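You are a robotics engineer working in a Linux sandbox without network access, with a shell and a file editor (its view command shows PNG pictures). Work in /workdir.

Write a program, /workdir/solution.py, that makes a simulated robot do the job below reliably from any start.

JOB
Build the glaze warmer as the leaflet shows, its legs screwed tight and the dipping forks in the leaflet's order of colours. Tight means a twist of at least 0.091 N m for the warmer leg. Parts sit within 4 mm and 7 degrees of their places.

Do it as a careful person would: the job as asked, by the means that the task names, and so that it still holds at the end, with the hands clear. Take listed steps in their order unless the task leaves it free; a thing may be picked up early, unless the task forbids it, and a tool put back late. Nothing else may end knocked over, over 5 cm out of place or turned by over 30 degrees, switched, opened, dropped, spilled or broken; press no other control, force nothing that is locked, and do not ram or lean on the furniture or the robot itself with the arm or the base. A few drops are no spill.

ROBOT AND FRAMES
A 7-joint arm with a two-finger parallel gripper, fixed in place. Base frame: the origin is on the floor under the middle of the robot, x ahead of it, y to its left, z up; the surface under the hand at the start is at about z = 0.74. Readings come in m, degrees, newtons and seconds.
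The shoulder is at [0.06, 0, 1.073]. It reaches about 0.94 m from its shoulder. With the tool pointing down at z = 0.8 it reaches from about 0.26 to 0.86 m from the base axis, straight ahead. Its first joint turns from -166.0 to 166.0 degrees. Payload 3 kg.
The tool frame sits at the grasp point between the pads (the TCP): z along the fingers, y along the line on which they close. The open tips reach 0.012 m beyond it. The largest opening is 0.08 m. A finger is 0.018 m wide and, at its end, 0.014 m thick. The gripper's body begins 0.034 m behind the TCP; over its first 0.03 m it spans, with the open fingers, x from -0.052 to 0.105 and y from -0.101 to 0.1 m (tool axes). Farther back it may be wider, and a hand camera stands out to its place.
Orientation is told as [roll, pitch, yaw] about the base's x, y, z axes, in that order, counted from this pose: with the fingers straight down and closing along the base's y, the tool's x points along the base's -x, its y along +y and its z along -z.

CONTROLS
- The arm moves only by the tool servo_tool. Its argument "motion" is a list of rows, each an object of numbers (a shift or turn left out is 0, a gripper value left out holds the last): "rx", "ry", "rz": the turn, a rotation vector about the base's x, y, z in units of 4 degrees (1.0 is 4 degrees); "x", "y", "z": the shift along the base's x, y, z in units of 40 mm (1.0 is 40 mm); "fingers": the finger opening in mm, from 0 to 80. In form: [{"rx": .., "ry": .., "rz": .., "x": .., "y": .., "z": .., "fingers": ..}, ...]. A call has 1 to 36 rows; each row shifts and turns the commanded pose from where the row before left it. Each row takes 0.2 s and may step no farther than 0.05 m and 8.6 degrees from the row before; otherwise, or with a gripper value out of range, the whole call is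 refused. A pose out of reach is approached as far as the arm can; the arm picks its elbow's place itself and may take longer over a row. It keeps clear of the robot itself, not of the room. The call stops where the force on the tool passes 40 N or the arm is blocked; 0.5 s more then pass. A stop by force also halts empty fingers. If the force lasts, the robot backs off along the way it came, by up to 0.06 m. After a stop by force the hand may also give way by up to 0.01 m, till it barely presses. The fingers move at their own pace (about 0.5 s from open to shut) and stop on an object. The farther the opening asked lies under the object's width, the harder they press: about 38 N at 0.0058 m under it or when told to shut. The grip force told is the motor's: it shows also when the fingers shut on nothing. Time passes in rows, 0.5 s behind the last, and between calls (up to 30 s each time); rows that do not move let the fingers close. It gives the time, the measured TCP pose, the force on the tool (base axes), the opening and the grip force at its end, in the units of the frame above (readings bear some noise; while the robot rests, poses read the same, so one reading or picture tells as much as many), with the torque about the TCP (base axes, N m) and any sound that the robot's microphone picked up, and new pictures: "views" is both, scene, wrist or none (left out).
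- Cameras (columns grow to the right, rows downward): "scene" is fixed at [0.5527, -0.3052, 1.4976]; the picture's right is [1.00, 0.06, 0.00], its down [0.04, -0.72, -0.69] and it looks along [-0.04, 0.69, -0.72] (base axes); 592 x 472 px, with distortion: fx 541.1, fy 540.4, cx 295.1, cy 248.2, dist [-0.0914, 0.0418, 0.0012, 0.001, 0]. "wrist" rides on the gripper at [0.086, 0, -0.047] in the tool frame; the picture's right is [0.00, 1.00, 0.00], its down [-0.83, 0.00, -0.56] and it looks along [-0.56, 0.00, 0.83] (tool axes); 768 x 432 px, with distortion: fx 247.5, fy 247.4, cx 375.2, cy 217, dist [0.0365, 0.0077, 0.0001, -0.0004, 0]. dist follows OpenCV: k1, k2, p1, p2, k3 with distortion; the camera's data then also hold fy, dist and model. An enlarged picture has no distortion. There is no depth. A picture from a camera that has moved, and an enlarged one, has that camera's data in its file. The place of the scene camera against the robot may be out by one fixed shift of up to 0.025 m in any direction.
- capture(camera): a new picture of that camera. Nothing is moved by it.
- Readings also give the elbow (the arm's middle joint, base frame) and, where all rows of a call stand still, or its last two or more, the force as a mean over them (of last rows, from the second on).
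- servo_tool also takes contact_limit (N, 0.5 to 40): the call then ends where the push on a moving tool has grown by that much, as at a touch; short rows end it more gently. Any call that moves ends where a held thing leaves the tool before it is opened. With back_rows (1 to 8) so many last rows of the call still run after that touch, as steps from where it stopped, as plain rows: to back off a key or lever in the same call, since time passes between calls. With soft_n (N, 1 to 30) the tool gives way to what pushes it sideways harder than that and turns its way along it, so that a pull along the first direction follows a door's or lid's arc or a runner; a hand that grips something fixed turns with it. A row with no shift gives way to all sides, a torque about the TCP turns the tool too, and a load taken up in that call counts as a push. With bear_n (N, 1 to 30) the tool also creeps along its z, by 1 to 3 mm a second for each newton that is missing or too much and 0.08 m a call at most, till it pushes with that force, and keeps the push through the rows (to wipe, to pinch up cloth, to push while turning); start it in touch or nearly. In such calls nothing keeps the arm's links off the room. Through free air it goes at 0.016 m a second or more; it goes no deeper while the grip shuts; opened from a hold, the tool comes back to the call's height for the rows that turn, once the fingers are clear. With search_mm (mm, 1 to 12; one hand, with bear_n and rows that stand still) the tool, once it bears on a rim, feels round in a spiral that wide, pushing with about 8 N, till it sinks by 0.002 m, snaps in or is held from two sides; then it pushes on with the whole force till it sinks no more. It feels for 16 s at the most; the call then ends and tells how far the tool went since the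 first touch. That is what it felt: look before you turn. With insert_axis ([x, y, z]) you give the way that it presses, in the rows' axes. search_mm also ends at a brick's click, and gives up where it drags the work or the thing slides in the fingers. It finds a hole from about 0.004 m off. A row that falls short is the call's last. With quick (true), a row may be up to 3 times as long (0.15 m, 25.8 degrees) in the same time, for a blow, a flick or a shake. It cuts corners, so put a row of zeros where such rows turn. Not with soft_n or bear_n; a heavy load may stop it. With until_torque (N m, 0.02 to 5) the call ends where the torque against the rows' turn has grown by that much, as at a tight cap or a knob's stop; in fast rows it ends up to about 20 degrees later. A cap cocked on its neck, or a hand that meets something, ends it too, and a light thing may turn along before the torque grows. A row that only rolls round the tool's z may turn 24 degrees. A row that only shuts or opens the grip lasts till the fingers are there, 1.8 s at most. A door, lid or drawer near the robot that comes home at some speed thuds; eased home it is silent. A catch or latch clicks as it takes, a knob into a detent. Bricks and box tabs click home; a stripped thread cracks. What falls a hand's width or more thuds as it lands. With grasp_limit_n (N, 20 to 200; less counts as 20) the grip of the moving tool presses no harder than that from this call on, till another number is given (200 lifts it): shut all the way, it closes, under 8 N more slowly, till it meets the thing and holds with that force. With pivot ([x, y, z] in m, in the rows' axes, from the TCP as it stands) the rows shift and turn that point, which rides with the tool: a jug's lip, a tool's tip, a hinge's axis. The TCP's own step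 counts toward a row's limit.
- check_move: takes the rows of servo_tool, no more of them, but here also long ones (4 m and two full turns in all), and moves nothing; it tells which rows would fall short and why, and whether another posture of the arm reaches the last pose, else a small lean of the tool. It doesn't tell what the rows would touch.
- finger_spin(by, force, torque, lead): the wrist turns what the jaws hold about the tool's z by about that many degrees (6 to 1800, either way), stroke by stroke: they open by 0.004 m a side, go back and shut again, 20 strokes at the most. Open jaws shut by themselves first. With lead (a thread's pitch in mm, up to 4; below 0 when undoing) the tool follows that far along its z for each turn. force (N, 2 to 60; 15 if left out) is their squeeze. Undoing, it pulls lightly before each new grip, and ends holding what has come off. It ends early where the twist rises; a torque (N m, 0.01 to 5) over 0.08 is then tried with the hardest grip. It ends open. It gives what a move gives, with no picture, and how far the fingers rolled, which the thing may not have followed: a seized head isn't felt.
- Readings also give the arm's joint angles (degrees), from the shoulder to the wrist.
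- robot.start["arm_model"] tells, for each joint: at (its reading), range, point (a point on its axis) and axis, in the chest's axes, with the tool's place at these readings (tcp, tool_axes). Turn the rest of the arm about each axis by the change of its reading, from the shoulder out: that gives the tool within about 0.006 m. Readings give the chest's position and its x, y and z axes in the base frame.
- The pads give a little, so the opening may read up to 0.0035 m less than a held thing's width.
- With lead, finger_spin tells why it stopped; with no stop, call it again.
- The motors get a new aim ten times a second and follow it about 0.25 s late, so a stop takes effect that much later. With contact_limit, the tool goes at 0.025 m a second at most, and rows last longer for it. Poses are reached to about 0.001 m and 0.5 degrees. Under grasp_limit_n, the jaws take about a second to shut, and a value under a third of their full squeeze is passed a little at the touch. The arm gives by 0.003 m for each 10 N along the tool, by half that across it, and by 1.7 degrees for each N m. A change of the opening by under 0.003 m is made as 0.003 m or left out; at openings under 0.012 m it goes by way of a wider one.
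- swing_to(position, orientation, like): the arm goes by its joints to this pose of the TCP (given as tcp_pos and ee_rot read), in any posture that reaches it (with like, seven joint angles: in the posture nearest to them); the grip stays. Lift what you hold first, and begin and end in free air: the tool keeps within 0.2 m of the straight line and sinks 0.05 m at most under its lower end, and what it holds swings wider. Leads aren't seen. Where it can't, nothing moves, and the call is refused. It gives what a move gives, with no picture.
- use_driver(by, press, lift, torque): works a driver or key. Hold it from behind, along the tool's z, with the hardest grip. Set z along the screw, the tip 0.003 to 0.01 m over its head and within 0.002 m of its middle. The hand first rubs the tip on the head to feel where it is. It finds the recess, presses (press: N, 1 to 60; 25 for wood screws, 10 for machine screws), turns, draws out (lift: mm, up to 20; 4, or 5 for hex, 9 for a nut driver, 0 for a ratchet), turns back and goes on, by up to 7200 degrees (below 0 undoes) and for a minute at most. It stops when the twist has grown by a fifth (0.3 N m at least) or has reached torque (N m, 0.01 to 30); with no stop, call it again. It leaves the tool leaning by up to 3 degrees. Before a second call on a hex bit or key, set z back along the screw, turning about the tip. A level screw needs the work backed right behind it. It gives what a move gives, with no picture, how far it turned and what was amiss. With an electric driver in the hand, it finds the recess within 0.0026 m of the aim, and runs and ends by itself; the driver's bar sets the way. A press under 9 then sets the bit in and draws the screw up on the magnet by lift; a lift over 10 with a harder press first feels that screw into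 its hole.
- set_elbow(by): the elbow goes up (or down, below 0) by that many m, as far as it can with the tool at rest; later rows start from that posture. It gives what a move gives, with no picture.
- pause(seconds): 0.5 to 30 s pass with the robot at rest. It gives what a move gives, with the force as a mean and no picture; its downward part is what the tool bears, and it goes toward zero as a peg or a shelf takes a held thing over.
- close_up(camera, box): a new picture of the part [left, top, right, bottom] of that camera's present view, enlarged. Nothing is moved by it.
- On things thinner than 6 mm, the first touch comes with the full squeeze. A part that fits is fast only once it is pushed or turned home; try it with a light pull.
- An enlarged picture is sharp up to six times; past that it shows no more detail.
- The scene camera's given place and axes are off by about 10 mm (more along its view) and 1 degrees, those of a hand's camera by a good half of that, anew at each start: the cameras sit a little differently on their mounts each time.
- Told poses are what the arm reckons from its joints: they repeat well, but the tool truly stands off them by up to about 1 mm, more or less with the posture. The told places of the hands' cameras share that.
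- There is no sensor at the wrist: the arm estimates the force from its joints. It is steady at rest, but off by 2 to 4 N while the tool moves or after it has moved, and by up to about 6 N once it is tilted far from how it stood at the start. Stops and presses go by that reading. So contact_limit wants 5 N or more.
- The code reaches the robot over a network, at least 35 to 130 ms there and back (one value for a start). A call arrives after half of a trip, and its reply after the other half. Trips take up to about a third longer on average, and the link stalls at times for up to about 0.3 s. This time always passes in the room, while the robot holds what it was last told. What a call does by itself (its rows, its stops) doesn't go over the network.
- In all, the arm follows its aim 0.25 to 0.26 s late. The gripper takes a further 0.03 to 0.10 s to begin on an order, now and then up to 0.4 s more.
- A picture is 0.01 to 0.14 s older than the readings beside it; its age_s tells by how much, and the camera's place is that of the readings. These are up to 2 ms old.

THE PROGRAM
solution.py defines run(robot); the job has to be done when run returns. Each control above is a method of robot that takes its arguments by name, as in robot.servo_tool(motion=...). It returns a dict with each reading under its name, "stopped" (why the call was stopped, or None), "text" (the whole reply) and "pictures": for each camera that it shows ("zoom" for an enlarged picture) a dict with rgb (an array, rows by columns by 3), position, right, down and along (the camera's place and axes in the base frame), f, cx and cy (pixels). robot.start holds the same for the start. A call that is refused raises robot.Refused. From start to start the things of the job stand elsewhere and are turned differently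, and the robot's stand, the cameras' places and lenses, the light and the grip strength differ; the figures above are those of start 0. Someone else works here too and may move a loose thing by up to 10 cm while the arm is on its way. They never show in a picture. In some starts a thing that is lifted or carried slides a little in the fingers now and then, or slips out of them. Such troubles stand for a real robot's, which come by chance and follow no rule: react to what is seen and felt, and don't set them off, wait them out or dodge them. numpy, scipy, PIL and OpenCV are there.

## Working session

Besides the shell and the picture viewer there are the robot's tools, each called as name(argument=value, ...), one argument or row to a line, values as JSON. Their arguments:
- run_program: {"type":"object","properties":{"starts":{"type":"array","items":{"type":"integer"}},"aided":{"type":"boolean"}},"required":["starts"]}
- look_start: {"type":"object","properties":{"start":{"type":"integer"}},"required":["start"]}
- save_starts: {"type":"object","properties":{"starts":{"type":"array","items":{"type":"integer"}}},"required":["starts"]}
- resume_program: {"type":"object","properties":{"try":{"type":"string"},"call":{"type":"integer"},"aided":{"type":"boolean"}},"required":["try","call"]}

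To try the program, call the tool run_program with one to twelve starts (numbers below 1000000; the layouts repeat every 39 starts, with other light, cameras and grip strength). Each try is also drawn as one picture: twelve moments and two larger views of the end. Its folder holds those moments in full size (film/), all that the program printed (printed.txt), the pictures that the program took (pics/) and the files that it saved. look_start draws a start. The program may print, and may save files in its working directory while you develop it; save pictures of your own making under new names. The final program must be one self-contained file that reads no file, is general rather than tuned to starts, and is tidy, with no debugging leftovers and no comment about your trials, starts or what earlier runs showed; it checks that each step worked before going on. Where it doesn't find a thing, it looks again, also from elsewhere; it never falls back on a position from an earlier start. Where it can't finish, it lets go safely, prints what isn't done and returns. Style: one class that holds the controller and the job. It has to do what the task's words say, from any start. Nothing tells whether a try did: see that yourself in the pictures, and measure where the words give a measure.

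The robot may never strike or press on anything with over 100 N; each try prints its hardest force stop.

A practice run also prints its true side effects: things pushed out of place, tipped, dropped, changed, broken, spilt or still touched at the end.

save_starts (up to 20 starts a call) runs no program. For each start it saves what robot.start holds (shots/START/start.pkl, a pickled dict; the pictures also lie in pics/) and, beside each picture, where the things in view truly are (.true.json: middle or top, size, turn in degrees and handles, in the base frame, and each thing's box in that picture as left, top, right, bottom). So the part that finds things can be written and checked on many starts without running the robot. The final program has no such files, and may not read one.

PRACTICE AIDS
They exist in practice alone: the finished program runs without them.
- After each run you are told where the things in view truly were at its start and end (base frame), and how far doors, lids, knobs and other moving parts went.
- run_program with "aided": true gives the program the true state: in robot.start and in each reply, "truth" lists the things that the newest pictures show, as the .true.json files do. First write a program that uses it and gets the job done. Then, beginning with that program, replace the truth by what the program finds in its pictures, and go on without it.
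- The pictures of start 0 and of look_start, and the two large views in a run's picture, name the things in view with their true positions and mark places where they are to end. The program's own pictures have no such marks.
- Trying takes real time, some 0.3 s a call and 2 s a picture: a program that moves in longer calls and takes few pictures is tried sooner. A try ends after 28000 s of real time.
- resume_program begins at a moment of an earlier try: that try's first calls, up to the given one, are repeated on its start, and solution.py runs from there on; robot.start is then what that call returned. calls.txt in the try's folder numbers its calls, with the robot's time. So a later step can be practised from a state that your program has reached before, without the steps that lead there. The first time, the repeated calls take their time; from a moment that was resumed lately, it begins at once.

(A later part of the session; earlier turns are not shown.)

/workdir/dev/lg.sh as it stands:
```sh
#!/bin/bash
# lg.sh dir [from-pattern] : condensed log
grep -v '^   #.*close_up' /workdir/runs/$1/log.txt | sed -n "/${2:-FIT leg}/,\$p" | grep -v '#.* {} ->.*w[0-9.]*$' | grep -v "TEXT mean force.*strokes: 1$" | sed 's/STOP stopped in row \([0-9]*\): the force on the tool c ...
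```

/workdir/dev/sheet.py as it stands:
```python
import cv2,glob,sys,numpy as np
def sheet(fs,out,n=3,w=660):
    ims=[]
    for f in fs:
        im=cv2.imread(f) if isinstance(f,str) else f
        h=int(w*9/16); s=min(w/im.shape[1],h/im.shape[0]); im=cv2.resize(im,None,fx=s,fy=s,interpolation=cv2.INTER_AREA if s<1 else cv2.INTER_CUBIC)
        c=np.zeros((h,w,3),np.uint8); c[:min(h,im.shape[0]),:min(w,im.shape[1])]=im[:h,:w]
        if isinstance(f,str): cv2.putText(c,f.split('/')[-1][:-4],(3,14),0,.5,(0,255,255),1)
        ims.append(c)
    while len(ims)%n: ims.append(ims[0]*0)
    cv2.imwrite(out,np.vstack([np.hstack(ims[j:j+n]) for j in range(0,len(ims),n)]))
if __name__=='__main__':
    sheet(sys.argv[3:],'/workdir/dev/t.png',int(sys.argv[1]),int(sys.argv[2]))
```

run_program(
  starts=[75,76,77,78,79,80,81,82,83,84,85,86],
)

```text
start 75: the program ran to its end; ended at 950 s after 365 calls; force stops 0; side effects: none; picture: runs/028_start75/film.png
truly, at the start (base frame, m): warmer base middle [0.571, 0.384, 0.758], turned -47.0 degrees; candle holder middle [0.429, 0.557, 0.759], turned -93.0 degrees; tealight middle [0.402, 0.626, 0.758], turned -131.0 degrees; wind screen middle [0.33, 0.682, 0.766], turned -134.0 degrees; top plate middle [0.503, 0.665, 0.766], turned -47.0 degrees; glaze pot middle [0.885, 0.265, 0.775], turned 110.0 degrees; glaze pot lid middle [0.733, 0.462, 0.765], turned -67.0 degrees; dip cup middle [0.73, 0.237, 0.767], turned -110.0 degrees; dip cup middle [0.845, 0.15, 0.767], turned 67.0 degrees; blue dipping fork middle [0.729, 0.132, 0.811], turned -47.0 degrees; green dipping fork middle [0.668, 0.198, 0.811], turned -47.0 degrees; yellow dipping fork middle [0.759, 0.099, 0.811], turned -47.0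 degrees; pink dipping fork middle [0.698, 0.165, 0.811], turned -47.0 degrees; warmer leg middle [0.302, 0.596, 0.798], turned -47.0 degrees; warmer leg middle [0.333, 0.562, 0.798], turned -47.0 degrees; warmer leg middle [0.363, 0.529, 0.798], turned -47.0 degrees
truly, at the end (base frame, m): warmer base middle [0.571, 0.384, 0.758], turned -47.0 degrees; top plate middle [0.546, 0.409, 0.829], turned -48.0 degrees; glaze pot middle [0.516, 0.442, 0.842], turned -47.0 degrees; glaze pot lid middle [0.533, 0.424, 0.877], turned -25.0 degrees; dip cup middle [0.607, 0.294, 0.776], turned 153.0 degrees; dip cup middle [0.657, 0.34, 0.776], turned -111.0 degrees; blue dipping fork middle [0.554, 0.337, 0.83], turned 3.0 degrees; green dipping fork middle [0.575, 0.355, 0.83], turned -6.0 degrees; yellow dipping fork middle [0.595, 0.375, 0.83], turned -25.0 degrees; pink dipping fork middle [0.617, 0.393, 0.83], turned -14.0 degrees; warmer leg middle [0.473, 0.426, 0.799], turned 10.0 degrees; warmer leg middle [0.536, 0.485, 0.799], turned -17.0 degrees; warmer leg middle [0.531, 0.363, 0.799], turned -26.0 degrees; warmer leg middle [0.594, 0.422, 0.799], turned -27.0 degrees; beech work board middle [0.612, 0.421, 0.745], turned -47.0 degrees; fork block middle [0.713, 0.148, 0.781], turned -47.0 degrees
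#216 cup slid [ 0.  1. -0.] [-0.  0. -0.] sh0.69 lift 81 way 2 | #218 cup slid [ 1. -1. -0.] [0. 0. 0.] sh0.68 lift 32 way 135

start 76: the program ran to its end; ended at 985 s after 367 calls; force stops 0; side effects: none; picture: runs/028_start76/film.png
truly, at the start (base frame, m): warmer base middle [0.561, 0.301, 0.758], turned -46.0 degrees; candle holder middle [0.393, 0.505, 0.759], turned 106.0 degrees; tealight middle [0.3, 0.577, 0.758], turned 35.0 degrees; wind screen middle [0.341, 0.641, 0.766], turned -72.0 degrees; top plate middle [0.486, 0.58, 0.766], turned -46.0 degrees; glaze pot middle [0.929, 0.187, 0.775], turned -69.0 degrees; glaze pot lid middle [0.622, 0.465, 0.765], turned 141.0 degrees; dip cup middle [0.701, 0.178, 0.767], turned 16.0 degrees; dip cup middle [0.774, 0.113, 0.767], turned -6.0 degrees; blue dipping fork middle [0.723, 0.052, 0.811], turned -46.0 degrees; green dipping fork middle [0.661, 0.117, 0.811], turned -46.0 degrees; yellow dipping fork middle [0.754, 0.019, 0.811], turned -46.0 degrees; pink dipping fork middle [0.692, 0.084, 0.811], turned -46.0 degrees; warmer leg middle [0.287, 0.506, 0.798], turned -46.0 degrees; warmer leg middle [0.318, 0.474, 0.798], turned -46.0 degrees; warmer leg middle [0.349, 0.441, 0.798], turned -46.0 degrees
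truly, at the end (base frame, m): warmer base middle [0.558, 0.3, 0.758], turned -46.0 degrees; top plate middle [0.533, 0.325, 0.829], turned -46.0 degrees; glaze pot middle [0.503, 0.357, 0.842], turned -46.0 degrees; glaze pot lid middle [0.52, 0.338, 0.877], turned 165.0 degrees; dip cup middle [0.596, 0.213, 0.776], turned -80.0 degrees; dip cup middle [0.647, 0.259, 0.776], turned -22.0 degrees; blue dipping fork middle [0.543, 0.253, 0.83], turned 7.0 degrees; green dipping fork middle [0.564, 0.272, 0.83], turned -14.0 degrees; yellow dipping fork middle [0.584, 0.292, 0.83], turned -22.0 degrees; pink dipping fork middle [0.604, 0.311, 0.83], turned -12.0 degrees; warmer leg middle [0.459, 0.341, 0.799], turned 11.0 degrees; warmer leg middle [0.521, 0.4, 0.799], turned -18.0 degrees; warmer leg middle [0.519, 0.279, 0.799], turned -29.0 degrees; warmer leg middle [0.581, 0.339, 0.799], turned -26.0 degrees; beech work board middle [0.6, 0.339, 0.745], turned -46.0 degrees; fork block middle [0.708, 0.068, 0.781], turned -46.0 degrees

start 77: the program ran to its end; ended at 822 s after 277 calls; force stops 0; side effects: none; picture: runs/028_start77/film.png
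truly, at the start (base frame, m): warmer base middle [0.606, 0.354, 0.758], turned -45.0 degrees; candle holder middle [0.49, 0.506, 0.759], turned -45.0 degrees; tealight middle [0.42, 0.563, 0.758], turned -62.0 degrees; wind screen middle [0.373, 0.661, 0.766], turned -12.0 degrees; top plate middle [0.528, 0.632, 0.766], turned -45.0 degrees; glaze pot middle [0.893, 0.284, 0.775], turned 127.0 degrees; glaze pot lid middle [0.702, 0.465, 0.765], turned 36.0 degrees; dip cup middle [0.782, 0.232, 0.767], turned -45.0 degrees; dip cup middle [0.878, 0.12, 0.767], turned 158.0 degrees; blue dipping fork middle [0.772, 0.107, 0.811], turned -45.0 degrees; green dipping fork middle [0.709, 0.171, 0.811], turned -45.0 degrees; yellow dipping fork middle [0.803, 0.075, 0.811], turned -45.0 degrees; pink dipping fork middle [0.74, 0.139, 0.811], turned -45.0 degrees; warmer leg middle [0.33, 0.555, 0.798], turned -45.0 degrees; warmer leg middle [0.361, 0.523, 0.798], turned -45.0 degrees; warmer leg middle [0.393, 0.491, 0.798], turned -45.0 degrees
truly, at the end (base frame, m): warmer base middle [0.605, 0.352, 0.758], turned -45.0 degrees; candle holder middle [0.566, 0.391, 0.768], turned 19.0 degrees; tealight middle [0.565, 0.391, 0.777], turned -77.0 degrees; wind screen middle [0.567, 0.391, 0.782], turned -28.0 degrees; top plate middle [0.58, 0.379, 0.829], turned -45.0 degrees; glaze pot middle [0.893, 0.284, 0.775], turned 127.0 degrees; glaze pot lid middle [0.702, 0.465, 0.765], turned 36.0 degrees; dip cup middle [0.644, 0.265, 0.776], turned 159.0 degrees; dip cup middle [0.693, 0.312, 0.776], turned -27.0 degrees; blue dipping fork middle [0.772, 0.107, 0.811], turned -45.0 degrees; green dipping fork middle [0.709, 0.171, 0.811], turned -45.0 degrees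; yellow dipping fork middle [0.803, 0.074, 0.811], turned -45.0 degrees; pink dipping fork middle [0.74, 0.139, 0.811], turned -45.0 degrees; warmer leg middle [0.506, 0.392, 0.799], turned 23.0 degrees; warmer leg middle [0.567, 0.452, 0.799], turned -34.0 degrees; warmer leg middle [0.566, 0.331, 0.799], turned -26.0 degrees
> pot can't be reached. | Stopped, as the pot can't be reached. Not done: pot, lid, blue fork, green fork, yellow fork, pink fork.

start 78: the program ran to its end; ended at 927 s after 353 calls; force stops 0; side effects: none; picture: runs/028_start78/film.png
truly, at the start (base frame, m): warmer base middle [0.499, 0.315, 0.758], turned -45.0 degrees; candle holder middle [0.382, 0.467, 0.759], turned -45.0 degrees; tealight middle [0.247, 0.596, 0.758], turned 162.0 degrees; top plate middle [0.419, 0.593, 0.766], turned -45.0 degrees; glaze pot middle [0.795, 0.229, 0.775], turned -35.0 degrees; glaze pot lid middle [0.651, 0.349, 0.765], turned 73.0 degrees; dip cup middle [0.652, 0.195, 0.767], turned -74.0 degrees; dip cup middle [0.746, 0.124, 0.767], turned -45.0 degrees; blue dipping fork middle [0.666, 0.069, 0.811], turned -45.0 degrees; green dipping fork middle [0.603, 0.133, 0.811], turned -45.0 degrees; yellow dipping fork middle [0.698, 0.037, 0.811], turned -45.0 degrees; pink dipping fork middle [0.635, 0.101, 0.811], turned -45.0 degrees; warmer leg middle [0.221, 0.514, 0.798], turned -45.0 degrees; warmer leg middle [0.253, 0.483, 0.798], turned -45.0 degrees; warmer leg middle [0.285, 0.451, 0.798], turned -45.0 degrees; warmer leg middle [0.316, 0.419, 0.798], turned -45.0 degrees
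truly, at the end (base frame, m): warmer base middle [0.497, 0.314, 0.758], turned -45.0 degrees; top plate middle [0.472, 0.338, 0.829], turned -46.0 degrees; glaze pot middle [0.442, 0.37, 0.842], turned -45.0 degrees; glaze pot lid middle [0.46, 0.351, 0.877], turned 78.0 degrees; dip cup middle [0.536, 0.226, 0.776], turned -128.0 degrees; dip cup middle [0.585, 0.273, 0.776], turned -60.0 degrees; blue dipping fork middle [0.483, 0.266, 0.83], turned -1.0 degrees; green dipping fork middle [0.503, 0.286, 0.83], turned -10.0 degrees; yellow dipping fork middle [0.522, 0.306, 0.83], turned -21.0 degrees; pink dipping fork middle [0.543, 0.324, 0.83], turned -10.0 degrees; warmer leg middle [0.398, 0.353, 0.799], turned 19.0 degrees; warmer leg middle [0.459, 0.414, 0.799], turned -28.0 degrees; warmer leg middle [0.458, 0.292, 0.799], turned -39.0 degrees; warmer leg middle [0.52, 0.352, 0.799], turned -38.0 degrees; beech work board middle [0.537, 0.353, 0.745], turned -45.0 degrees; fork block middle [0.651, 0.085, 0.781], turned -45.0 degrees
#128 search leg | #286 search blue fork | #334 search pink fork

start 79: the program ran to its end; ended at 1024 s after 373 calls; force stops 0; side effects: none; picture: runs/028_start79/film.png
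truly, at the start (base frame, m): warmer base middle [0.481, 0.389, 0.758], turned 132.0 degrees; candle holder middle [0.296, 0.723, 0.759], turned 1.0 degrees; tealight middle [0.305, 0.616, 0.758], turned -64.0 degrees; wind screen middle [0.234, 0.668, 0.766], turned -147.0 degrees; top plate middle [0.419, 0.663, 0.766], turned -45.0 degrees; glaze pot middle [0.748, 0.37, 0.775], turned -53.0 degrees; glaze pot lid middle [0.614, 0.506, 0.765], turned -70.0 degrees; dip cup middle [0.674, 0.244, 0.767], turned -121.0 degrees; dip cup middle [0.844, 0.228, 0.767], turned 160.0 degrees; blue dipping fork middle [0.666, 0.14, 0.811], turned -45.0 degrees; green dipping fork middle [0.603, 0.203, 0.811], turned -45.0 degrees; yellow dipping fork middle [0.698, 0.108, 0.811], turned -45.0 degrees; pink dipping fork middle [0.635, 0.171, 0.811], turned -45.0 degrees; warmer leg middle [0.221, 0.585, 0.798], turned -45.0 degrees; warmer leg middle [0.253, 0.553, 0.798], turned -45.0 degrees; warmer leg middle [0.285, 0.521, 0.798], turned -45.0 degrees
truly, at the end (base frame, m): warmer base middle [0.48, 0.387, 0.758], turned 132.0 degrees; wind screen middle [0.518, 0.346, 0.782], turned 176.0 degrees; top plate middle [0.505, 0.361, 0.829], turned 133.0 degrees; glaze pot middle [0.535, 0.328, 0.842], turned 132.0 degrees; glaze pot lid middle [0.518, 0.346, 0.877], turned -77.0 degrees; dip cup middle [0.444, 0.477, 0.776], turned 5.0 degrees; dip cup middle [0.394, 0.431, 0.776], turned 132.0 degrees; blue dipping fork middle [0.495, 0.432, 0.83], turned -2.0 degrees; green dipping fork middle [0.476, 0.413, 0.83], turned -2.0 degrees; yellow dipping fork middle [0.454, 0.394, 0.83], turned -12.0 degrees; pink dipping fork middle [0.433, 0.376, 0.83], turned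 -23.0 degrees; warmer leg middle [0.456, 0.35, 0.799], turned 13.0 degrees; warmer leg middle [0.52, 0.407, 0.799], turned -17.0 degrees; warmer leg middle [0.514, 0.286, 0.799], turned -27.0 degrees; warmer leg middle [0.578, 0.344, 0.799], turned -25.0 degrees; beech work board middle [0.538, 0.424, 0.745], turned -45.0 degrees
#164 tealight is not where it was (lift 0 way 0) | #232 cup slid [-0.  1.  0.] [-1. -0.  0.] sh0.69 lift 32 way 327 | #234 search cup | #237 cup slid [-8. -0.  3.] [ -1. -11.   0.] sh0.88 lift 30 way 318 | #364 doubt pot 0.53 3

start 80: the program ran to its end; ended at 962 s after 372 calls; force stops 0; side effects: none; picture: runs/028_start80/film.png
truly, at the start (base frame, m): warmer base middle [0.53, 0.343, 0.758], turned -48.0 degrees; candle holder middle [0.402, 0.51, 0.759], turned 125.0 degrees; tealight middle [0.368, 0.558, 0.758], turned -48.0 degrees; wind screen middle [0.33, 0.683, 0.766], turned 26.0 degrees; top plate middle [0.463, 0.624, 0.766], turned -48.0 degrees; glaze pot middle [0.816, 0.248, 0.775], turned 55.0 degrees; glaze pot lid middle [0.606, 0.472, 0.765], turned 146.0 degrees; dip cup middle [0.671, 0.21, 0.767], turned -28.0 degrees; dip cup middle [0.826, 0.117, 0.767], turned -45.0 degrees; blue dipping fork middle [0.687, 0.089, 0.811], turned -48.0 degrees; green dipping fork middle [0.626, 0.156, 0.811], turned -48.0 degrees; yellow dipping fork middle [0.717, 0.056, 0.811], turned -48.0 degrees; pink dipping fork middle [0.656, 0.123, 0.811], turned -48.0 degrees; warmer leg middle [0.262, 0.555, 0.798], turned -48.0 degrees; warmer leg middle [0.293, 0.522, 0.798], turned -48.0 degrees; warmer leg middle [0.323, 0.489, 0.798], turned -48.0 degrees
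truly, at the end (base frame, m): warmer base middle [0.529, 0.341, 0.758], turned -47.0 degrees; top plate middle [0.504, 0.367, 0.829], turned -48.0 degrees; glaze pot middle [0.472, 0.398, 0.842], turned -45.0 degrees; glaze pot lid middle [0.489, 0.38, 0.877], turned -9.0 degrees; dip cup middle [0.565, 0.252, 0.776], turned -85.0 degrees; dip cup middle [0.615, 0.298, 0.776], turned 138.0 degrees; blue dipping fork middle [0.512, 0.294, 0.83], turned 3.0 degrees; green dipping fork middle [0.533, 0.312, 0.83], turned -6.0 degrees; yellow dipping fork middle [0.553, 0.332, 0.83], turned -14.0 degrees; pink dipping fork middle [0.574, 0.351, 0.83], turned -15.0 degrees; warmer leg middle [0.43, 0.383, 0.799], turned 12.0 degrees; warmer leg middle [0.493, 0.442, 0.799], turned -20.0 degrees; warmer leg middle [0.489, 0.32, 0.799], turned -26.0 degrees; warmer leg middle [0.552, 0.379, 0.799], turned -26.0 degrees; beech work board middle [0.571, 0.38, 0.745], turned -48.0 degrees; fork block middle [0.672, 0.107, 0.781], turned -47.0 degrees
#267 doubt pot 0.88 5 | #267 doubt pot 0.90 5 | #270 doubt pot 0.97 5 | #270 doubt pot 0.98 5

start 81: the program ran to its end; ended at 928 s after 357 calls; force stops 0; side effects: none; picture: runs/028_start81/film.png
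truly, at the start (base frame, m): warmer base middle [0.534, 0.35, 0.758], turned -45.0 degrees; candle holder middle [0.383, 0.549, 0.759], turned -11.0 degrees; tealight middle [0.322, 0.588, 0.758], turned -36.0 degrees; wind screen middle [0.343, 0.719, 0.766], turned -73.0 degrees; top plate middle [0.454, 0.628, 0.766], turned -45.0 degrees; glaze pot middle [0.838, 0.251, 0.775], turned -45.0 degrees; glaze pot lid middle [0.655, 0.464, 0.765], turned 66.0 degrees; dip cup middle [0.689, 0.238, 0.767], turned -102.0 degrees; dip cup middle [0.781, 0.159, 0.767], turned -45.0 degrees; blue dipping fork middle [0.702, 0.104, 0.811], turned -45.0 degrees; green dipping fork middle [0.638, 0.168, 0.811], turned -45.0 degrees; yellow dipping fork middle [0.734, 0.072, 0.811], turned -45.0 degrees; pink dipping fork middle [0.67, 0.136, 0.811], turned -45.0 degrees; warmer leg middle [0.256, 0.55, 0.798], turned -45.0 degrees; warmer leg middle [0.288, 0.518, 0.798], turned -45.0 degrees; warmer leg middle [0.32, 0.486, 0.798], turned -45.0 degrees
truly, at the end (base frame, m): warmer base middle [0.532, 0.348, 0.758], turned -44.0 degrees; top plate middle [0.507, 0.374, 0.829], turned -44.0 degrees; glaze pot middle [0.476, 0.406, 0.842], turned -44.0 degrees; glaze pot lid middle [0.494, 0.388, 0.877], turned 98.0 degrees; dip cup middle [0.573, 0.261, 0.776], turned 159.0 degrees; dip cup middle [0.621, 0.311, 0.776], turned -59.0 degrees; blue dipping fork middle [0.519, 0.302, 0.83], turned 0.0 degrees; green dipping fork middle [0.539, 0.322, 0.83], turned -10.0 degrees; yellow dipping fork middle [0.558, 0.342, 0.83], turned -17.0 degrees; pink dipping fork middle [0.579, 0.363, 0.83], turned -9.0 degrees; warmer leg middle [0.432, 0.386, 0.799], turned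 15.0 degrees; warmer leg middle [0.494, 0.326, 0.799], turned -21.0 degrees; warmer leg middle [0.553, 0.388, 0.799], turned -36.0 degrees; beech work board middle [0.573, 0.389, 0.745], turned -45.0 degrees; fork block middle [0.686, 0.122, 0.781], turned -45.0 degrees; warmer leaflet middle [0.826, 0.535, 0.873], turned -42.0 degrees

start 82: the program ran to its end; ended at 927 s after 360 calls; force stops 0; side effects: none; picture: runs/028_start82/film.png
truly, at the start (base frame, m): warmer base middle [0.357, 0.385, 0.758], turned -45.0 degrees; candle holder middle [0.234, 0.531, 0.759], turned -69.0 degrees; tealight middle [0.154, 0.602, 0.758], turned -102.0 degrees; wind screen middle [0.191, 0.752, 0.766], turned 115.0 degrees; top plate middle [0.277, 0.663, 0.766], turned -45.0 degrees; glaze pot middle [0.703, 0.262, 0.775], turned 65.0 degrees; glaze pot lid middle [0.458, 0.522, 0.765], turned 97.0 degrees; dip cup middle [0.513, 0.245, 0.767], turned 134.0 degrees; dip cup middle [0.639, 0.15, 0.767], turned -70.0 degrees; blue dipping fork middle [0.525, 0.14, 0.811], turned -45.0 degrees; green dipping fork middle [0.461, 0.203, 0.811], turned -45.0 degrees; yellow dipping fork middle [0.557, 0.108, 0.811], turned -45.0 degrees; pink dipping fork middle [0.493, 0.171, 0.811], turned -45.0 degrees; warmer leg middle [0.08, 0.585, 0.798], turned -45.0 degrees; warmer leg middle [0.111, 0.553, 0.798], turned -45.0 degrees; warmer leg middle [0.143, 0.521, 0.798], turned -45.0 degrees
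truly, at the end (base frame, m): warmer base middle [0.357, 0.385, 0.758], turned -44.0 degrees; top plate middle [0.331, 0.411, 0.829], turned -45.0 degrees; glaze pot middle [0.3, 0.442, 0.842], turned -44.0 degrees; glaze pot lid middle [0.318, 0.424, 0.877], turned 72.0 degrees; dip cup middle [0.398, 0.297, 0.776], turned 30.0 degrees; dip cup middle [0.444, 0.346, 0.776], turned -136.0 degrees; blue dipping fork middle [0.343, 0.339, 0.83], turned 9.0 degrees; green dipping fork middle [0.364, 0.359, 0.83], turned 10.0 degrees; yellow dipping fork middle [0.383, 0.379, 0.83], turned -10.0 degrees; pink dipping fork middle [0.403, 0.399, 0.83], turned -21.0 degrees; warmer leg middle [0.257, 0.423, 0.799], turned 15.0 degrees; warmer leg middle [0.318, 0.363, 0.799], turned -6.0 degrees; warmer leg middle [0.378, 0.424, 0.799], turned -7.0 degrees; beech work board middle [0.396, 0.424, 0.745], turned -45.0 degrees; fork block middle [0.509, 0.156, 0.781], turned -45.0 degrees; leg block middle [0.126, 0.537, 0.758], turned -45.0 degrees
#211 search plate | #225 cup slid [2. 2. 6.] [-0.  0.  0.] sh0.80 lift 26 way 129

start 83: the program ran to its end; ended at 1172 s after 523 calls; force stops 0; side effects: none; picture: runs/028_start83/film.png
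truly, at the start (base frame, m): warmer base middle [0.465, 0.403, 0.758], turned -38.0 degrees; candle holder middle [0.376, 0.6, 0.759], turned -43.0 degrees; tealight middle [0.319, 0.653, 0.758], turned -43.0 degrees; wind screen middle [0.244, 0.737, 0.766], turned -103.0 degrees; top plate middle [0.409, 0.727, 0.766], turned -43.0 degrees; glaze pot middle [0.77, 0.434, 0.775], turned 132.0 degrees; glaze pot lid middle [0.578, 0.537, 0.765], turned 98.0 degrees; dip cup middle [0.741, 0.313, 0.767], turned -172.0 degrees; dip cup middle [0.857, 0.34, 0.767], turned -134.0 degrees; blue dipping fork middle [0.672, 0.211, 0.811], turned -43.0 degrees; green dipping fork middle [0.607, 0.272, 0.811], turned -43.0 degrees; yellow dipping fork middle [0.705, 0.18, 0.811], turned -43.0 degrees; pink dipping fork middle [0.639, 0.241, 0.811], turned -43.0 degrees; warmer leg middle [0.214, 0.643, 0.798], turned -43.0 degrees; warmer leg middle [0.246, 0.612, 0.798], turned -43.0 degrees; warmer leg middle [0.279, 0.581, 0.798], turned -43.0 degrees
truly, at the end (base frame, m): warmer base middle [0.466, 0.402, 0.758], turned -38.0 degrees; tealight middle [0.422, 0.434, 0.777], turned -62.0 degrees; wind screen middle [0.422, 0.436, 0.782], turned -138.0 degrees; top plate middle [0.437, 0.424, 0.829], turned -39.0 degrees; glaze pot middle [0.77, 0.434, 0.775], turned 132.0 degrees; glaze pot lid middle [0.578, 0.537, 0.765], turned 98.0 degrees; dip cup middle [0.515, 0.319, 0.776], turned 110.0 degrees; dip cup middle [0.746, 0.315, 0.767], turned 145.0 degrees; blue dipping fork middle [0.672, 0.211, 0.811], turned -43.0 degrees; green dipping fork middle [0.607, 0.272, 0.811], turned -43.0 degrees; yellow dipping fork middle [0.705, 0.18, 0.811], turned -43.0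 degrees; pink dipping fork middle [0.64, 0.241, 0.811], turned -43.0 degrees; warmer leg middle [0.416, 0.496, 0.799], turned 13.0 degrees; warmer leg middle [0.362, 0.429, 0.799], turned -13.0 degrees; warmer leg middle [0.43, 0.375, 0.799], turned -22.0 degrees; fork block middle [0.656, 0.226, 0.781], turned -43.0 degrees
Stopped, as the cup is not in its place. Not done: cup, pot, lid, blue fork, green fork, yellow fork, pink fork.

start 84: the program ran to its end; ended at 947 s after 360 calls; force stops 0; side effects: none; picture: runs/028_start84/film.png
truly, at the start (base frame, m): warmer base middle [0.463, 0.35, 0.758], turned -45.0 degrees; candle holder middle [0.346, 0.502, 0.759], turned -45.0 degrees; tealight middle [0.262, 0.555, 0.758], turned 121.0 degrees; wind screen middle [0.276, 0.713, 0.766], turned -134.0 degrees; top plate middle [0.383, 0.628, 0.766], turned -45.0 degrees; glaze pot middle [0.841, 0.199, 0.775], turned 27.0 degrees; glaze pot lid middle [0.515, 0.493, 0.765], turned 109.0 degrees; dip cup middle [0.747, 0.099, 0.767], turned 56.0 degrees; dip cup middle [0.731, 0.28, 0.767], turned 121.0 degrees; blue dipping fork middle [0.631, 0.104, 0.811], turned -45.0 degrees; green dipping fork middle [0.567, 0.168, 0.811], turned -45.0 degrees; yellow dipping fork middle [0.663, 0.072, 0.811], turned -45.0 degrees; pink dipping fork middle [0.599, 0.136, 0.811], turned -45.0 degrees; warmer leg middle [0.186, 0.55, 0.798], turned -45.0 degrees; warmer leg middle [0.217, 0.518, 0.798], turned -45.0 degrees; warmer leg middle [0.249, 0.486, 0.798], turned -45.0 degrees
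truly, at the end (base frame, m): warmer base middle [0.463, 0.349, 0.758], turned -45.0 degrees; wind screen middle [0.425, 0.388, 0.782], turned -159.0 degrees; top plate middle [0.437, 0.374, 0.829], turned -45.0 degrees; glaze pot middle [0.405, 0.404, 0.842], turned -44.0 degrees; glaze pot lid middle [0.423, 0.387, 0.877], turned -45.0 degrees; dip cup middle [0.55, 0.31, 0.776], turned 71.0 degrees; dip cup middle [0.503, 0.263, 0.776], turned 37.0 degrees; blue dipping fork middle [0.449, 0.303, 0.83], turned 0.0 degrees; green dipping fork middle [0.469, 0.323, 0.83], turned -10.0 degrees; yellow dipping fork middle [0.489, 0.342, 0.83], turned -19.0 degrees; pink dipping fork middle [0.509, 0.362, 0.83], turned -10.0 degrees; warmer leg middle [0.363, 0.388, 0.799], turned 6.0 degrees; warmer leg middle [0.424, 0.449, 0.799], turned -10.0 degrees; warmer leg middle [0.424, 0.327, 0.799], turned -32.0 degrees; warmer leg middle [0.485, 0.388, 0.799], turned -32.0 degrees; beech work board middle [0.502, 0.389, 0.745], turned -45.0 degrees
#160 search holder

start 85: the program ran to its end; ended at 919 s after 358 calls; force stops 0; side effects: none; picture: runs/028_start85/film.png
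truly, at the start (base frame, m): warmer base middle [0.625, 0.02, 0.758], turned -90.0 degrees; candle holder middle [0.66, 0.22, 0.759], turned -179.0 degrees; tealight middle [0.65, 0.288, 0.758], turned -90.0 degrees; wind screen middle [0.65, 0.385, 0.766], turned -111.0 degrees; top plate middle [0.765, 0.273, 0.766], turned -90.0 degrees; glaze pot middle [0.788, -0.25, 0.775], turned -117.0 degrees; glaze pot lid middle [0.761, 0.101, 0.765], turned -154.0 degrees; dip cup middle [0.665, -0.19, 0.767], turned -90.0 degrees; dip cup middle [0.665, -0.29, 0.767], turned -90.0 degrees; blue dipping fork middle [0.57, -0.272, 0.811], turned -90.0 degrees; green dipping fork middle [0.57, -0.182, 0.811], turned -90.0 degrees; yellow dipping fork middle [0.57, -0.317, 0.811], turned -90.0 degrees; pink dipping fork middle [0.57, -0.227, 0.811], turned -90.0 degrees; warmer leg middle [0.57, 0.358, 0.798], turned -90.0 degrees; warmer leg middle [0.57, 0.313, 0.798], turned -90.0 degrees; warmer leg middle [0.57, 0.268, 0.798], turned -90.0 degrees
truly, at the end (base frame, m): warmer base middle [0.624, 0.02, 0.758], turned -90.0 degrees; top plate middle [0.625, 0.056, 0.829], turned -90.0 degrees; glaze pot middle [0.625, 0.101, 0.842], turned -89.0 degrees; glaze pot lid middle [0.625, 0.075, 0.877], turned 55.0 degrees; dip cup middle [0.59, -0.07, 0.776], turned -140.0 degrees; dip cup middle [0.658, -0.07, 0.776], turned -90.0 degrees; blue dipping fork middle [0.582, -0.003, 0.83], turned -41.0 degrees; green dipping fork middle [0.61, -0.004, 0.83], turned -41.0 degrees; yellow dipping fork middle [0.638, -0.004, 0.83], turned -60.0 degrees; pink dipping fork middle [0.666, -0.004, 0.83], turned -71.0 degrees; warmer leg middle [0.581, 0.118, 0.799], turned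 -33.0 degrees; warmer leg middle [0.581, 0.032, 0.799], turned -62.0 degrees; warmer leg middle [0.667, 0.032, 0.799], turned -60.0 degrees; beech work board middle [0.68, 0.02, 0.745], turned -90.0 degrees; fork block middle [0.57, -0.25, 0.781], turned -90.0 degrees; leg block middle [0.569, 0.29, 0.758], turned -90.0 degrees
#270 lid slid [5. 1. 4.] [-1. -2.  0.] sh0.63 lift 129 way 143 | #272 lid slid [ 2. -2. -4.] [3. 2. 0.] sh0.96 lift 138 way 139

start 86: the program ran to its end; ended at 951 s after 363 calls; force stops 0; side effects: none; picture: runs/028_start86/film.png
truly, at the start (base frame, m): warmer base middle [0.463, 0.353, 0.758], turned -43.0 degrees; candle holder middle [0.3, 0.555, 0.759], turned 116.0 degrees; tealight middle [0.255, 0.705, 0.758], turned 123.0 degrees; wind screen middle [0.206, 0.64, 0.766], turned 58.0 degrees; top plate middle [0.373, 0.628, 0.766], turned -43.0 degrees; glaze pot middle [0.797, 0.262, 0.775], turned 140.0 degrees; glaze pot lid middle [0.587, 0.43, 0.765], turned -143.0 degrees; dip cup middle [0.643, 0.239, 0.767], turned -43.0 degrees; dip cup middle [0.769, 0.125, 0.767], turned 120.0 degrees; blue dipping fork middle [0.639, 0.113, 0.811], turned -43.0 degrees; green dipping fork middle [0.573, 0.175, 0.811], turned -43.0 degrees; yellow dipping fork middle [0.672, 0.083, 0.811], turned -43.0 degrees; pink dipping fork middle [0.606, 0.144, 0.811], turned -43.0 degrees; warmer leg middle [0.179, 0.544, 0.798], turned -43.0 degrees; warmer leg middle [0.211, 0.513, 0.798], turned -43.0 degrees; warmer leg middle [0.244, 0.482, 0.798], turned -43.0 degrees
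truly, at the end (base frame, m): warmer base middle [0.461, 0.352, 0.758], turned -42.0 degrees; wind screen middle [0.42, 0.389, 0.782], turned 26.0 degrees; top plate middle [0.435, 0.376, 0.829], turned -42.0 degrees; glaze pot middle [0.403, 0.407, 0.842], turned -43.0 degrees; glaze pot lid middle [0.422, 0.389, 0.877], turned -168.0 degrees; dip cup middle [0.503, 0.266, 0.776], turned -125.0 degrees; dip cup middle [0.551, 0.317, 0.776], turned 118.0 degrees; blue dipping fork middle [0.45, 0.304, 0.83], turned 5.0 degrees; green dipping fork middle [0.47, 0.325, 0.83], turned -6.0 degrees; yellow dipping fork middle [0.488, 0.346, 0.83], turned -25.0 degrees; pink dipping fork middle [0.507, 0.366, 0.83], turned -5.0 degrees; warmer leg middle [0.36, 0.387, 0.799], turned 11.0 degrees; warmer leg middle [0.418, 0.45, 0.799], turned -23.0 degrees; warmer leg middle [0.423, 0.329, 0.799], turned -28.0 degrees; warmer leg middle [0.481, 0.392, 0.799], turned -27.0 degrees; beech work board middle [0.5, 0.394, 0.745], turned -43.0 degrees
```

```bash
cd /workdir; dev/lg.sh 028_start77 "FIT pot" | head -30; grep SURVEY runs/028_start77/log.txt; echo; grep SURVEY runs/028_start83/log.txt; dev/lg.sh 028_start83 "FIT cup" | sed -n 18,75p
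```

```text
FIT pot real 754s
 plan pot None
!!bring_near pot from [877.3 302.9 749. ] yaw 127.9 lean 0.0
 spot [778.6 233.5 749.3] yaw 127.9 lean 0.0
 plan pot None
 plan pot None
Trying again, as the pot can't be reached.
!!track_base from [566.6 389.8 765.3] yaw -45.0 lean 0.0
 settle plate share 0.99 shift [ 0.33 1.74 -0.2 ]
 settle plate share 0.99 shift [ 0. 0.01 -0.03]
!!base [566.9 391.6 765.3] yaw -45.0 lean 0.0
 plan pot None
!!bring_near pot from [877.3 302.9 749. ] yaw 127.9 lean 0.0
 spot [778.6 233.5 749.3] yaw 127.9 lean 0.0
 plan pot None
 plan pot None
Trying again, as the pot can't be reached.
!!track_base from [566.9 391.6 765.3] yaw -45.0 lean 0.0
 settle plate share 0.99 shift [-0.15 0.02 -0.1 ]
 settle plate share 0.98 shift [ 0.02 0.02 -0.05]
!!base [566.8 391.6 765.3] yaw -45.0 lean 0.0
 plan pot None
!!bring_near pot from [877.3 302.9 749. ] yaw 127.9 lean 0.0
 spot [778.6 233.5 749.3] yaw 127.9 lean 0.0
 plan pot None
 plan pot None
Trying again, as the pot can't be reached.
!!track_base from [566.8 391.6 765.3] yaw -45.0 lean 0.0
 settle plate share 0.99 shift [ 0.01 -0.14 -0.27]
 settle plate share 0.99 shift [-0.01 0.01 -0.03]
SURVEY base [567. 392.]; leaflet [822. 530.]; blue fork [773. 105.]; green fork [709. 170.]; yellow fork [805.  73.]; pink fork [741. 138.]; leg [362. 522.]; leg [394. 490.]; leg [330. 554.]; leg [425. 458.]; pot [877. 303.]; cup [879. 119.]; cup [782. 231.]; screen [373. 659.]; lid [702. 465.]; holder [491. 505.]; tealight [421. 561.]; plate [514. 644.]; leg rack [378. 506.]; fork rack [757. 121.]; plate rest [514. 644.]

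SURVEY base [423. 437.]; leaflet [616. 726.]; blue fork [673. 211.]; green fork [607. 274.]; yellow fork [706. 180.]; pink fork [640. 242.]; leg [215. 643.]; leg [247. 612.]; leg [280. 581.]; leg [313. 550.]; pot [755. 453.]; cup [742. 314.]; cup [859. 339.]; screen [246. 738.]; lid [580. 537.]; holder [377. 599.]; tealight [321. 654.]; plate [397. 739.]; leg rack [264. 596.]; fork rack [657. 227.]; plate rest [397. 739.]
 plan cup pick [190. 25. 0.] put [110. 25. 0.] at z 36
 take cup at [858.7 338.7 749.8] yaw 0.0 lean 0.0
 #230 t750 sv 36 {} -> [791.2 334.5 898.5] [0.0, 21.3, 142.6] F[-1.4, 1.6, -0.6] w64.0 J[ 19 56 16 61 -38 60 -97]
 #231 t754 sv 17 {} -> [856.9 338.7 825.2] [-0.1, 25.1, -170.1] F[-0.3, 1.9, -1.8] w64.0 J[ 12 75 25 46 -40 41 -150]
 settle cup share 1.00 shift [-0.81 0.57 0.86]
 #233 t755 sv 1 {} -> [856.5 338.6 806.7] [0.0, 25.0, -170.1] F[0.0, 2.5, -1.0] w64.0 J[ 13 77 24 44 -40 40 -150]
 #234 t757 sv 6 {'cl': 8} -> [856.8 339.6 785.8] [0.0, 24.9, -169.6] F[-1.1, 1.4, -0.5] w64.0 J[ 14 81 24 38 -40 41 -152]
 #235 t758 sv 1 {} -> [856.9 339.4 785.7] [0.0, 24.9, -169.5] F[-0.9, 1.6, -0.2] w52.7 J[ 14 81 24 38 -40 41 -152]
 #236 t760 sv 4 {} -> [856.7 339.8 797.8] [0.0, 24.9, -169.6] F[-0.2, 1.3, -1.9] w52.7 J[ 13 79 24 42 -40 41 -151]
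 #237 t761 sv 1 {} -> [856.4 339.9 807.8] [0.0, 24.9, -169.6] F[-0.8, 1.1, -1.1] w52.7 J[ 13 77 24 43 -40 41 -151]
 grip share 0.95 [-13.54 0.64 32.48] axis [23.71 0.04]
 took True
 #239 t765 sv 18 {} -> [747.2 317.3 808.9] [0.3, 24.6, 110.2] F[-0.5, 2.8, -2.8] w52.7 J[ 26 62 6 61 -33 66 -65]
 grip share 0.93 [-14.76 -0.95 31.9 ] axis [23.99 0.01]
 support board n 0 share 0.00 shift [0. 0. 0.] dyaw 0.00; held-seat [ 0.54 1.49 23.37] lean 0.31
 goal [746.66 315.81 785.53]
 #241 t767 sv 4 {'cl': 7} -> [747.3 316.3 795.8] [0.3, 24.6, 110.2] F[0.1, 3.3, -1.4] w52.7 J[ 26 63 6 60 -33 65 -65]
 #242 t769 sv 9 {'cl': 7} -> [746.3 316. 785.8] [0.3, 24.6, 110.2] F[1.1, 2.6, 0.1] w52.7 J[ 26 64 6 60 -33 64 -64] TOUCH9
 #243 t771 sv 1 {} -> [746.4 316. 785.8] [0.3, 24.6, 110.2] F[1.1, 2.7, -0.3] w59.7 J[ 26 64 6 60 -33 64 -64]
 #244 t772 sv 2 {} -> [745.9 315.3 823.5] [0.4, 24.6, 110.3] F[-1.0, 3.3, -2.0] w59.7 J[ 26 60 6 62 -32 66 -65]
 plan cup None
!!bring_near cup from [747.3 316.2 750.4] yaw -80.0 lean 0.0
 spot [747.3 316.2 750.4] yaw -80.0 lean 0.0
 plan cup pick [20. 0. 0.] put [20. 0. 0.] at z 33
 take cup at [747.3 316.2 750.4] yaw -80.0 lean 0.0
 #245 t776 sv 3 {} -> [746.5 315.2 890.6] [0.4, 24.6, 110.2] F[-3.0, 2.7, -2.3] w59.7 J[ 26 54 7 64 -32 71 -67]
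 settle cup share 0.99 shift [ 0.65 -0.65 0.62]
 #249 t786 sv 7 {'cl': 8} -> [747.7 315.4 783.6] [0.1, 0.3, 20.3] F[-2.4, 0.4, -1.7] w63.8
 grip share 0.98 [-0.62 0.1 32.48] axis [0.23 0.06]
 took True
 grip share 0.98 [-0.31 -0.12 32.52] axis [0.28 0.09]
 support board n 0 share 0.00 shift [0. 0. 0.] dyaw 0.00; held-seat [ 0.51 -0.53 24.01] lean 0.02
 goal [747.19 316.23 782.89]
 #256 t792 sv 4 {'cl': 7} -> [747.4 316.3 792.3] [0.1, 0.3, 19.8] F[-2.6, 1.9, 0.0] w53.0
 #257 t794 sv 8 {'cl': 7} -> [747.6 316.4 783.3] [0.1, 0.3, 19.8] F[-3.5, 1.8, 3.5] w53.0
 plan cup None
!!bring_near cup from [747.3 316.2 750.4] yaw -80.0 lean 0.0
 spot [747.3 316.2 750.4] yaw -80.0 lean 0.0
 plan cup pick [20. 0. 0.] put [20. 0. 0.] at z 33
 take cup at [747.3 316.2 750.4] yaw -80.0 lean 0.0
 settle cup share 0.98 shift [0.18 0.49 0.28]
 #263 t804 sv 7 {'cl': 8} -> [748.3 316.9 783.1] [-0.3, 0.0, 20.1] F[-0.8, 1.7, -3.2] w64.0
 grip share 0.98 [ 0.51 0.11 31.95] axis [-0. -0.25]
 took True
 grip share 1.00 [ 0.51 0.32 32.12] axis [-0.03 -0.3 ]
 support board n 0 share 0.00 shift [0. 0. 0.] dyaw 0.00; held-seat [ 0.53 0.46 23.01] lean 0.03
 goal [747.87 316.24 782.49]
 #270 t810 sv 4 {'cl': 7} -> [747.8 316.3 792.3] [-0.3, 0.0, 20.1] F[-1.6, 1.6, -1.3] w53.0
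 #271 t812 sv 8 {'cl': 7} -> [747.9 316.4 783.1] [-0.3, 0.0, 20.1] F[-3.1, 1.0, 2.1] w53.0
 plan cup None
!!bring_near cup from [747.3 316.2 750.4] yaw -80.0 lean 0.0
 spot [747.3 316.2 750.4] yaw -80.0 lean 0.0
 plan cup pick [20. 0. 0.] put [20. 0. 0.] at z 33
 take cup at [747.3 316.2 750.4] yaw -80.0 lean 0.0
 settle cup share 0.98 shift [ 0.11 -0.21 0.39]
 #277 t822 sv 6 {'cl': 8} -> [746.7 316.1 783.4] [-0.3, 0.1, 20.1] F[-1.3, 1.5, -1.1] w64.0
 grip share 0.98 [-0.73 0.33 31.68] axis [ 0.05 -0.3 ]
 took True
```

View /workdir/runs/028_start77/film.png

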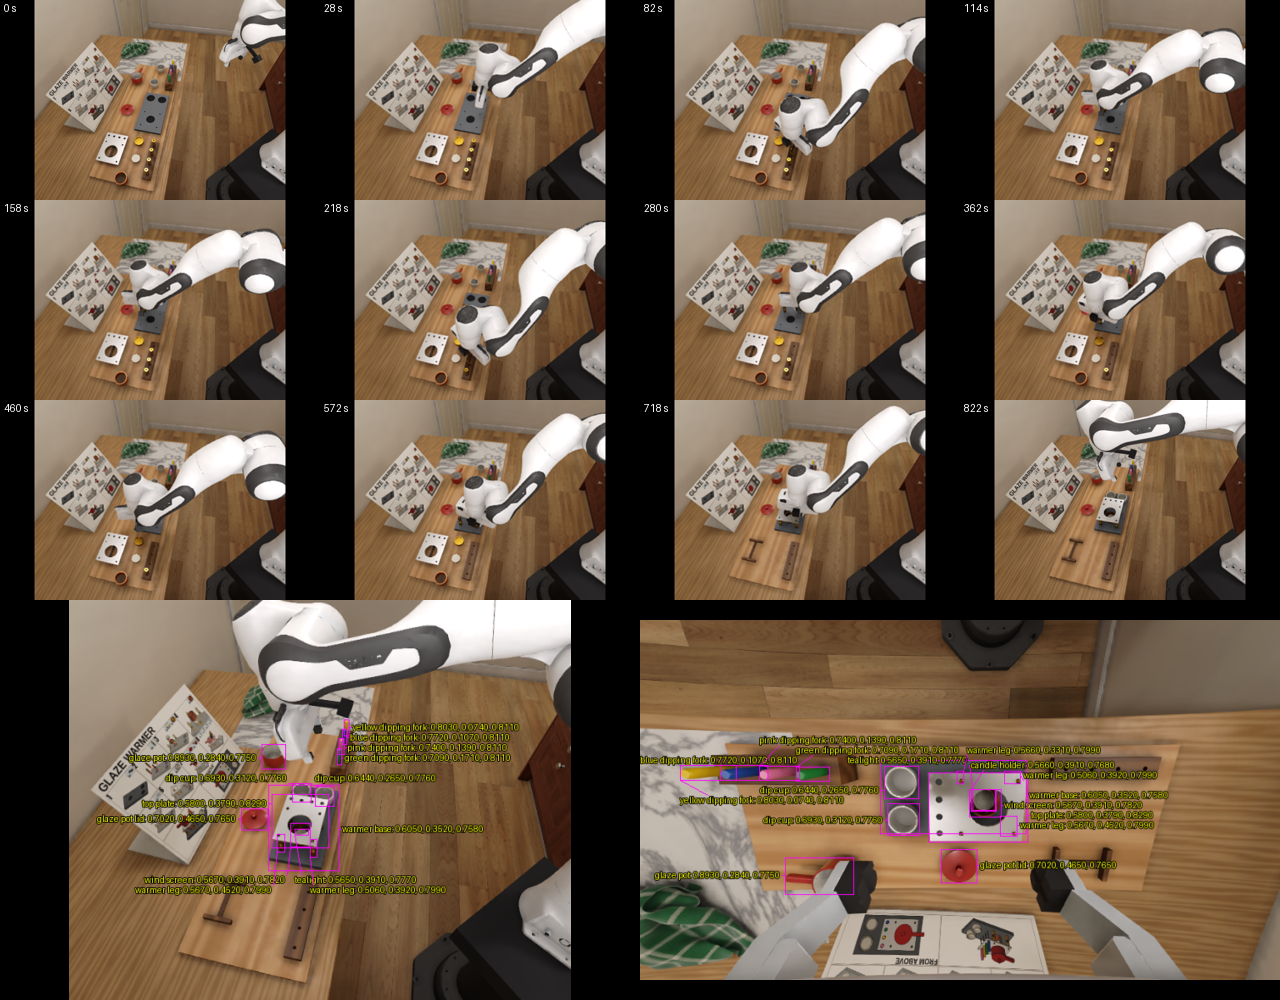

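```bash
cd /workdir/dev; cat f4.py; echo ------; cat f5.py; echo -----; cat snap.py; cat ed.py; ls ../shots | wc -l
```

```text
from snap import *
run='024_start1'; s=[s for s in snaps(run) if s['tag']=='relay'][3]
g,_,t=load(run,s); g.fork_order=FORK_COLOURS; place=g.steps()[2][2]; seat=g.base.pose@shifted(place,.003*UP); pts=g.obstacles(but=t)
print(place[:3,3],[local(g.base.pose,o.pose[:3,3])*1000 for o in g.named('leg')],bearing(seat[:3,3]),apart(seat[:3,3],SHOULDER))
for lean in (-40,-45,-50,-55):
  for h in slants(t.kind,lean)[2:]:
    e=[g.effort(s@h.shut,jaws(h,3),pts) for s in all_turns(seat)]
    print(lean,f"z{h.shut[2,3]*1000:.0f} take {g.effort(t.pose@h.reach,jaws(h,5),pts):.1f} room {g.clearance(t.pose@h.reach,jaws(h,5),pts)*1000:.1f} {angles_of(t.pose@h.reach)} {bearing(t.pose[:3,3]):.0f} set {min(e):.1f} n {np.isfinite(e).sum()}")
------
import sys; sys.path.insert(0,'/workdir/dev')
from snap import *
from multiprocessing import Pool
def one(run):
    out=[]; seen=set()
    for s in snaps(run):
        if s['tag']!='settle' or s['thing'] is None: continue
        name=s['things'][s['thing']][0]; n=sum(bool(x[2]) for x in s['things'])
        if not KINDS[name].slim or n in seen or s['things'][s['thing']][2]: continue
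        seen.add(n); g,v,t=load(run,s); g.fork_order=list(FORK_COLOURS)
        nm,sup,place=g.steps()[n]; support=g.named(sup)[0]
        seats=all_turns(support.pose@shifted(place,t.kind.drop*MM*UP))
        t.pose=laid(at_level(t.pose,g.board+.008)[:3,3]+0.06*heading(g.outward),heading(0))
        res=[]
        fs=g.free_spot
        def spy(th,*needs): r=fs(th,*needs); res.append((r,needs)); return None
        g.free_spot=spy; t0=time.time(); g.plan_relaying(t,seats); dt=time.time()-t0
        if not res: out.append('nohold')
        elif res[0][0] is None: out.append(f'NOSPOT/{dt:.0f}')
        else:
            t.pose=res[0][0]; p=g.plan(t,seats,(45,40,50,35,55,25,15),slants); pts=g.obstacles(but=t)
            out.append(f"{g.effort(t.pose@p[0].reach,jaws(p[0],5),pts)+g.effort(p[1]@p[0].shut,jaws(p[0],3),pts):.0f}/{dt:.0f}" if p else 'NOPLAN')
    return run,round(apart(g.middle,SHOULDER),2),round(yaw_of(g.base.pose)),out
if __name__=='__main__':
    runs=[f.split('/')[-2] for f in sorted(glob.glob('/workdir/runs/02[16]*/snaps.pkl'))][:int(sys.argv[1])]
    with Pool(2) as p:
        for r in p.imap(one,runs): print(*r,flush=True)
-----
import sys,pickle,glob,time
exec(open('/workdir/dev/final.py').read())
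from vis0 import loadpic
from sheet import sheet
from truth import truth
np.set_printoptions(suppress=True,precision=2,linewidth=200)
def snaps(run): return pickle.load(open(f'/workdir/runs/{run}/snaps.pkl','rb'))
def pics(run): return sorted(glob.glob(f'/workdir/runs/{run}/pics/*.png'),key=lambda f:int(f.split('/')[-1].split('_')[0]))[2:]
def load(run,s):
    st=int(run.split('start')[1]); g=GlazeWarmer(SimpleNamespace(start=pickle.load(open(f'/workdir/shots/{st%39}/start.pkl','rb'))))
    g.mount,g.slate,g.tool,g.opening,g.grip,g.hold,g.floor=(s[k] for k in('mount','slate','tool','opening','grip','hold','floor'))
    g.things=[g.thing(n,p) for n,p,_ in s['things']]
    for t,(_,_,seat) in zip(g.things,s['things']): t.seat=seat and (g.things[seat[0]],seat[1])
    g.base=g.things[0]; g.held=None if s['held'] is None else g.things[s['held']]
    return g,g.view(loadpic(pics(run)[s['pic']-1+(s['tag']=='confirm' and run<'020')])),(None if s['thing'] is None else g.things[s['thing']])
def drawn(g,v,pairs,every=False):
    im=v.rgb[...,::-1].copy()
    for t,p in pairs:
        P=outline(t.kind,p,v.pose[:3,3])[0]
        for u in project(v,P if every else P[g.visible(v,t,p)]): cv2.circle(im,(int(u[0]*16),int(u[1]*16)),16,(0,255,0),-1,cv2.LINE_AA,4)
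    return im
import re
class F:
    def __init__(s,p): s.p='/workdir/dev/'+p; s.s=open(s.p).read()
    def __enter__(s): return s
    def __exit__(s,t,*a):
        if t is None: open(s.p,'w').write(s.s)
    def rep(s,a,b,n=1):
        assert s.s.count(a)>=1 and (n==0 or s.s.count(a)==n),(s.s.count(a),a)
        s.s=s.s.replace(a,b)
    def method(s,name,new):
        m=re.search(r'    def '+name+r'\(.*?(?=\n    def |\n    @|\n    # ----|\n\n\ndef |\Z)',s.s,re.S); assert m,name
        s.s=s.s[:m.start()]+(new.strip('\n')+'\n' if new.strip() else '')+s.s[m.end()+(0 if new.strip() else 1):]
    def func(s,name,new):
        m=re.search(r'^def '+name+r'\(.*?(?=\n\n\n|\Z)',s.s,re.S|re.M); assert m,name
        s.s=s.s[:m.start()]+new.strip('\n')+s.s[m.end():]
39
```

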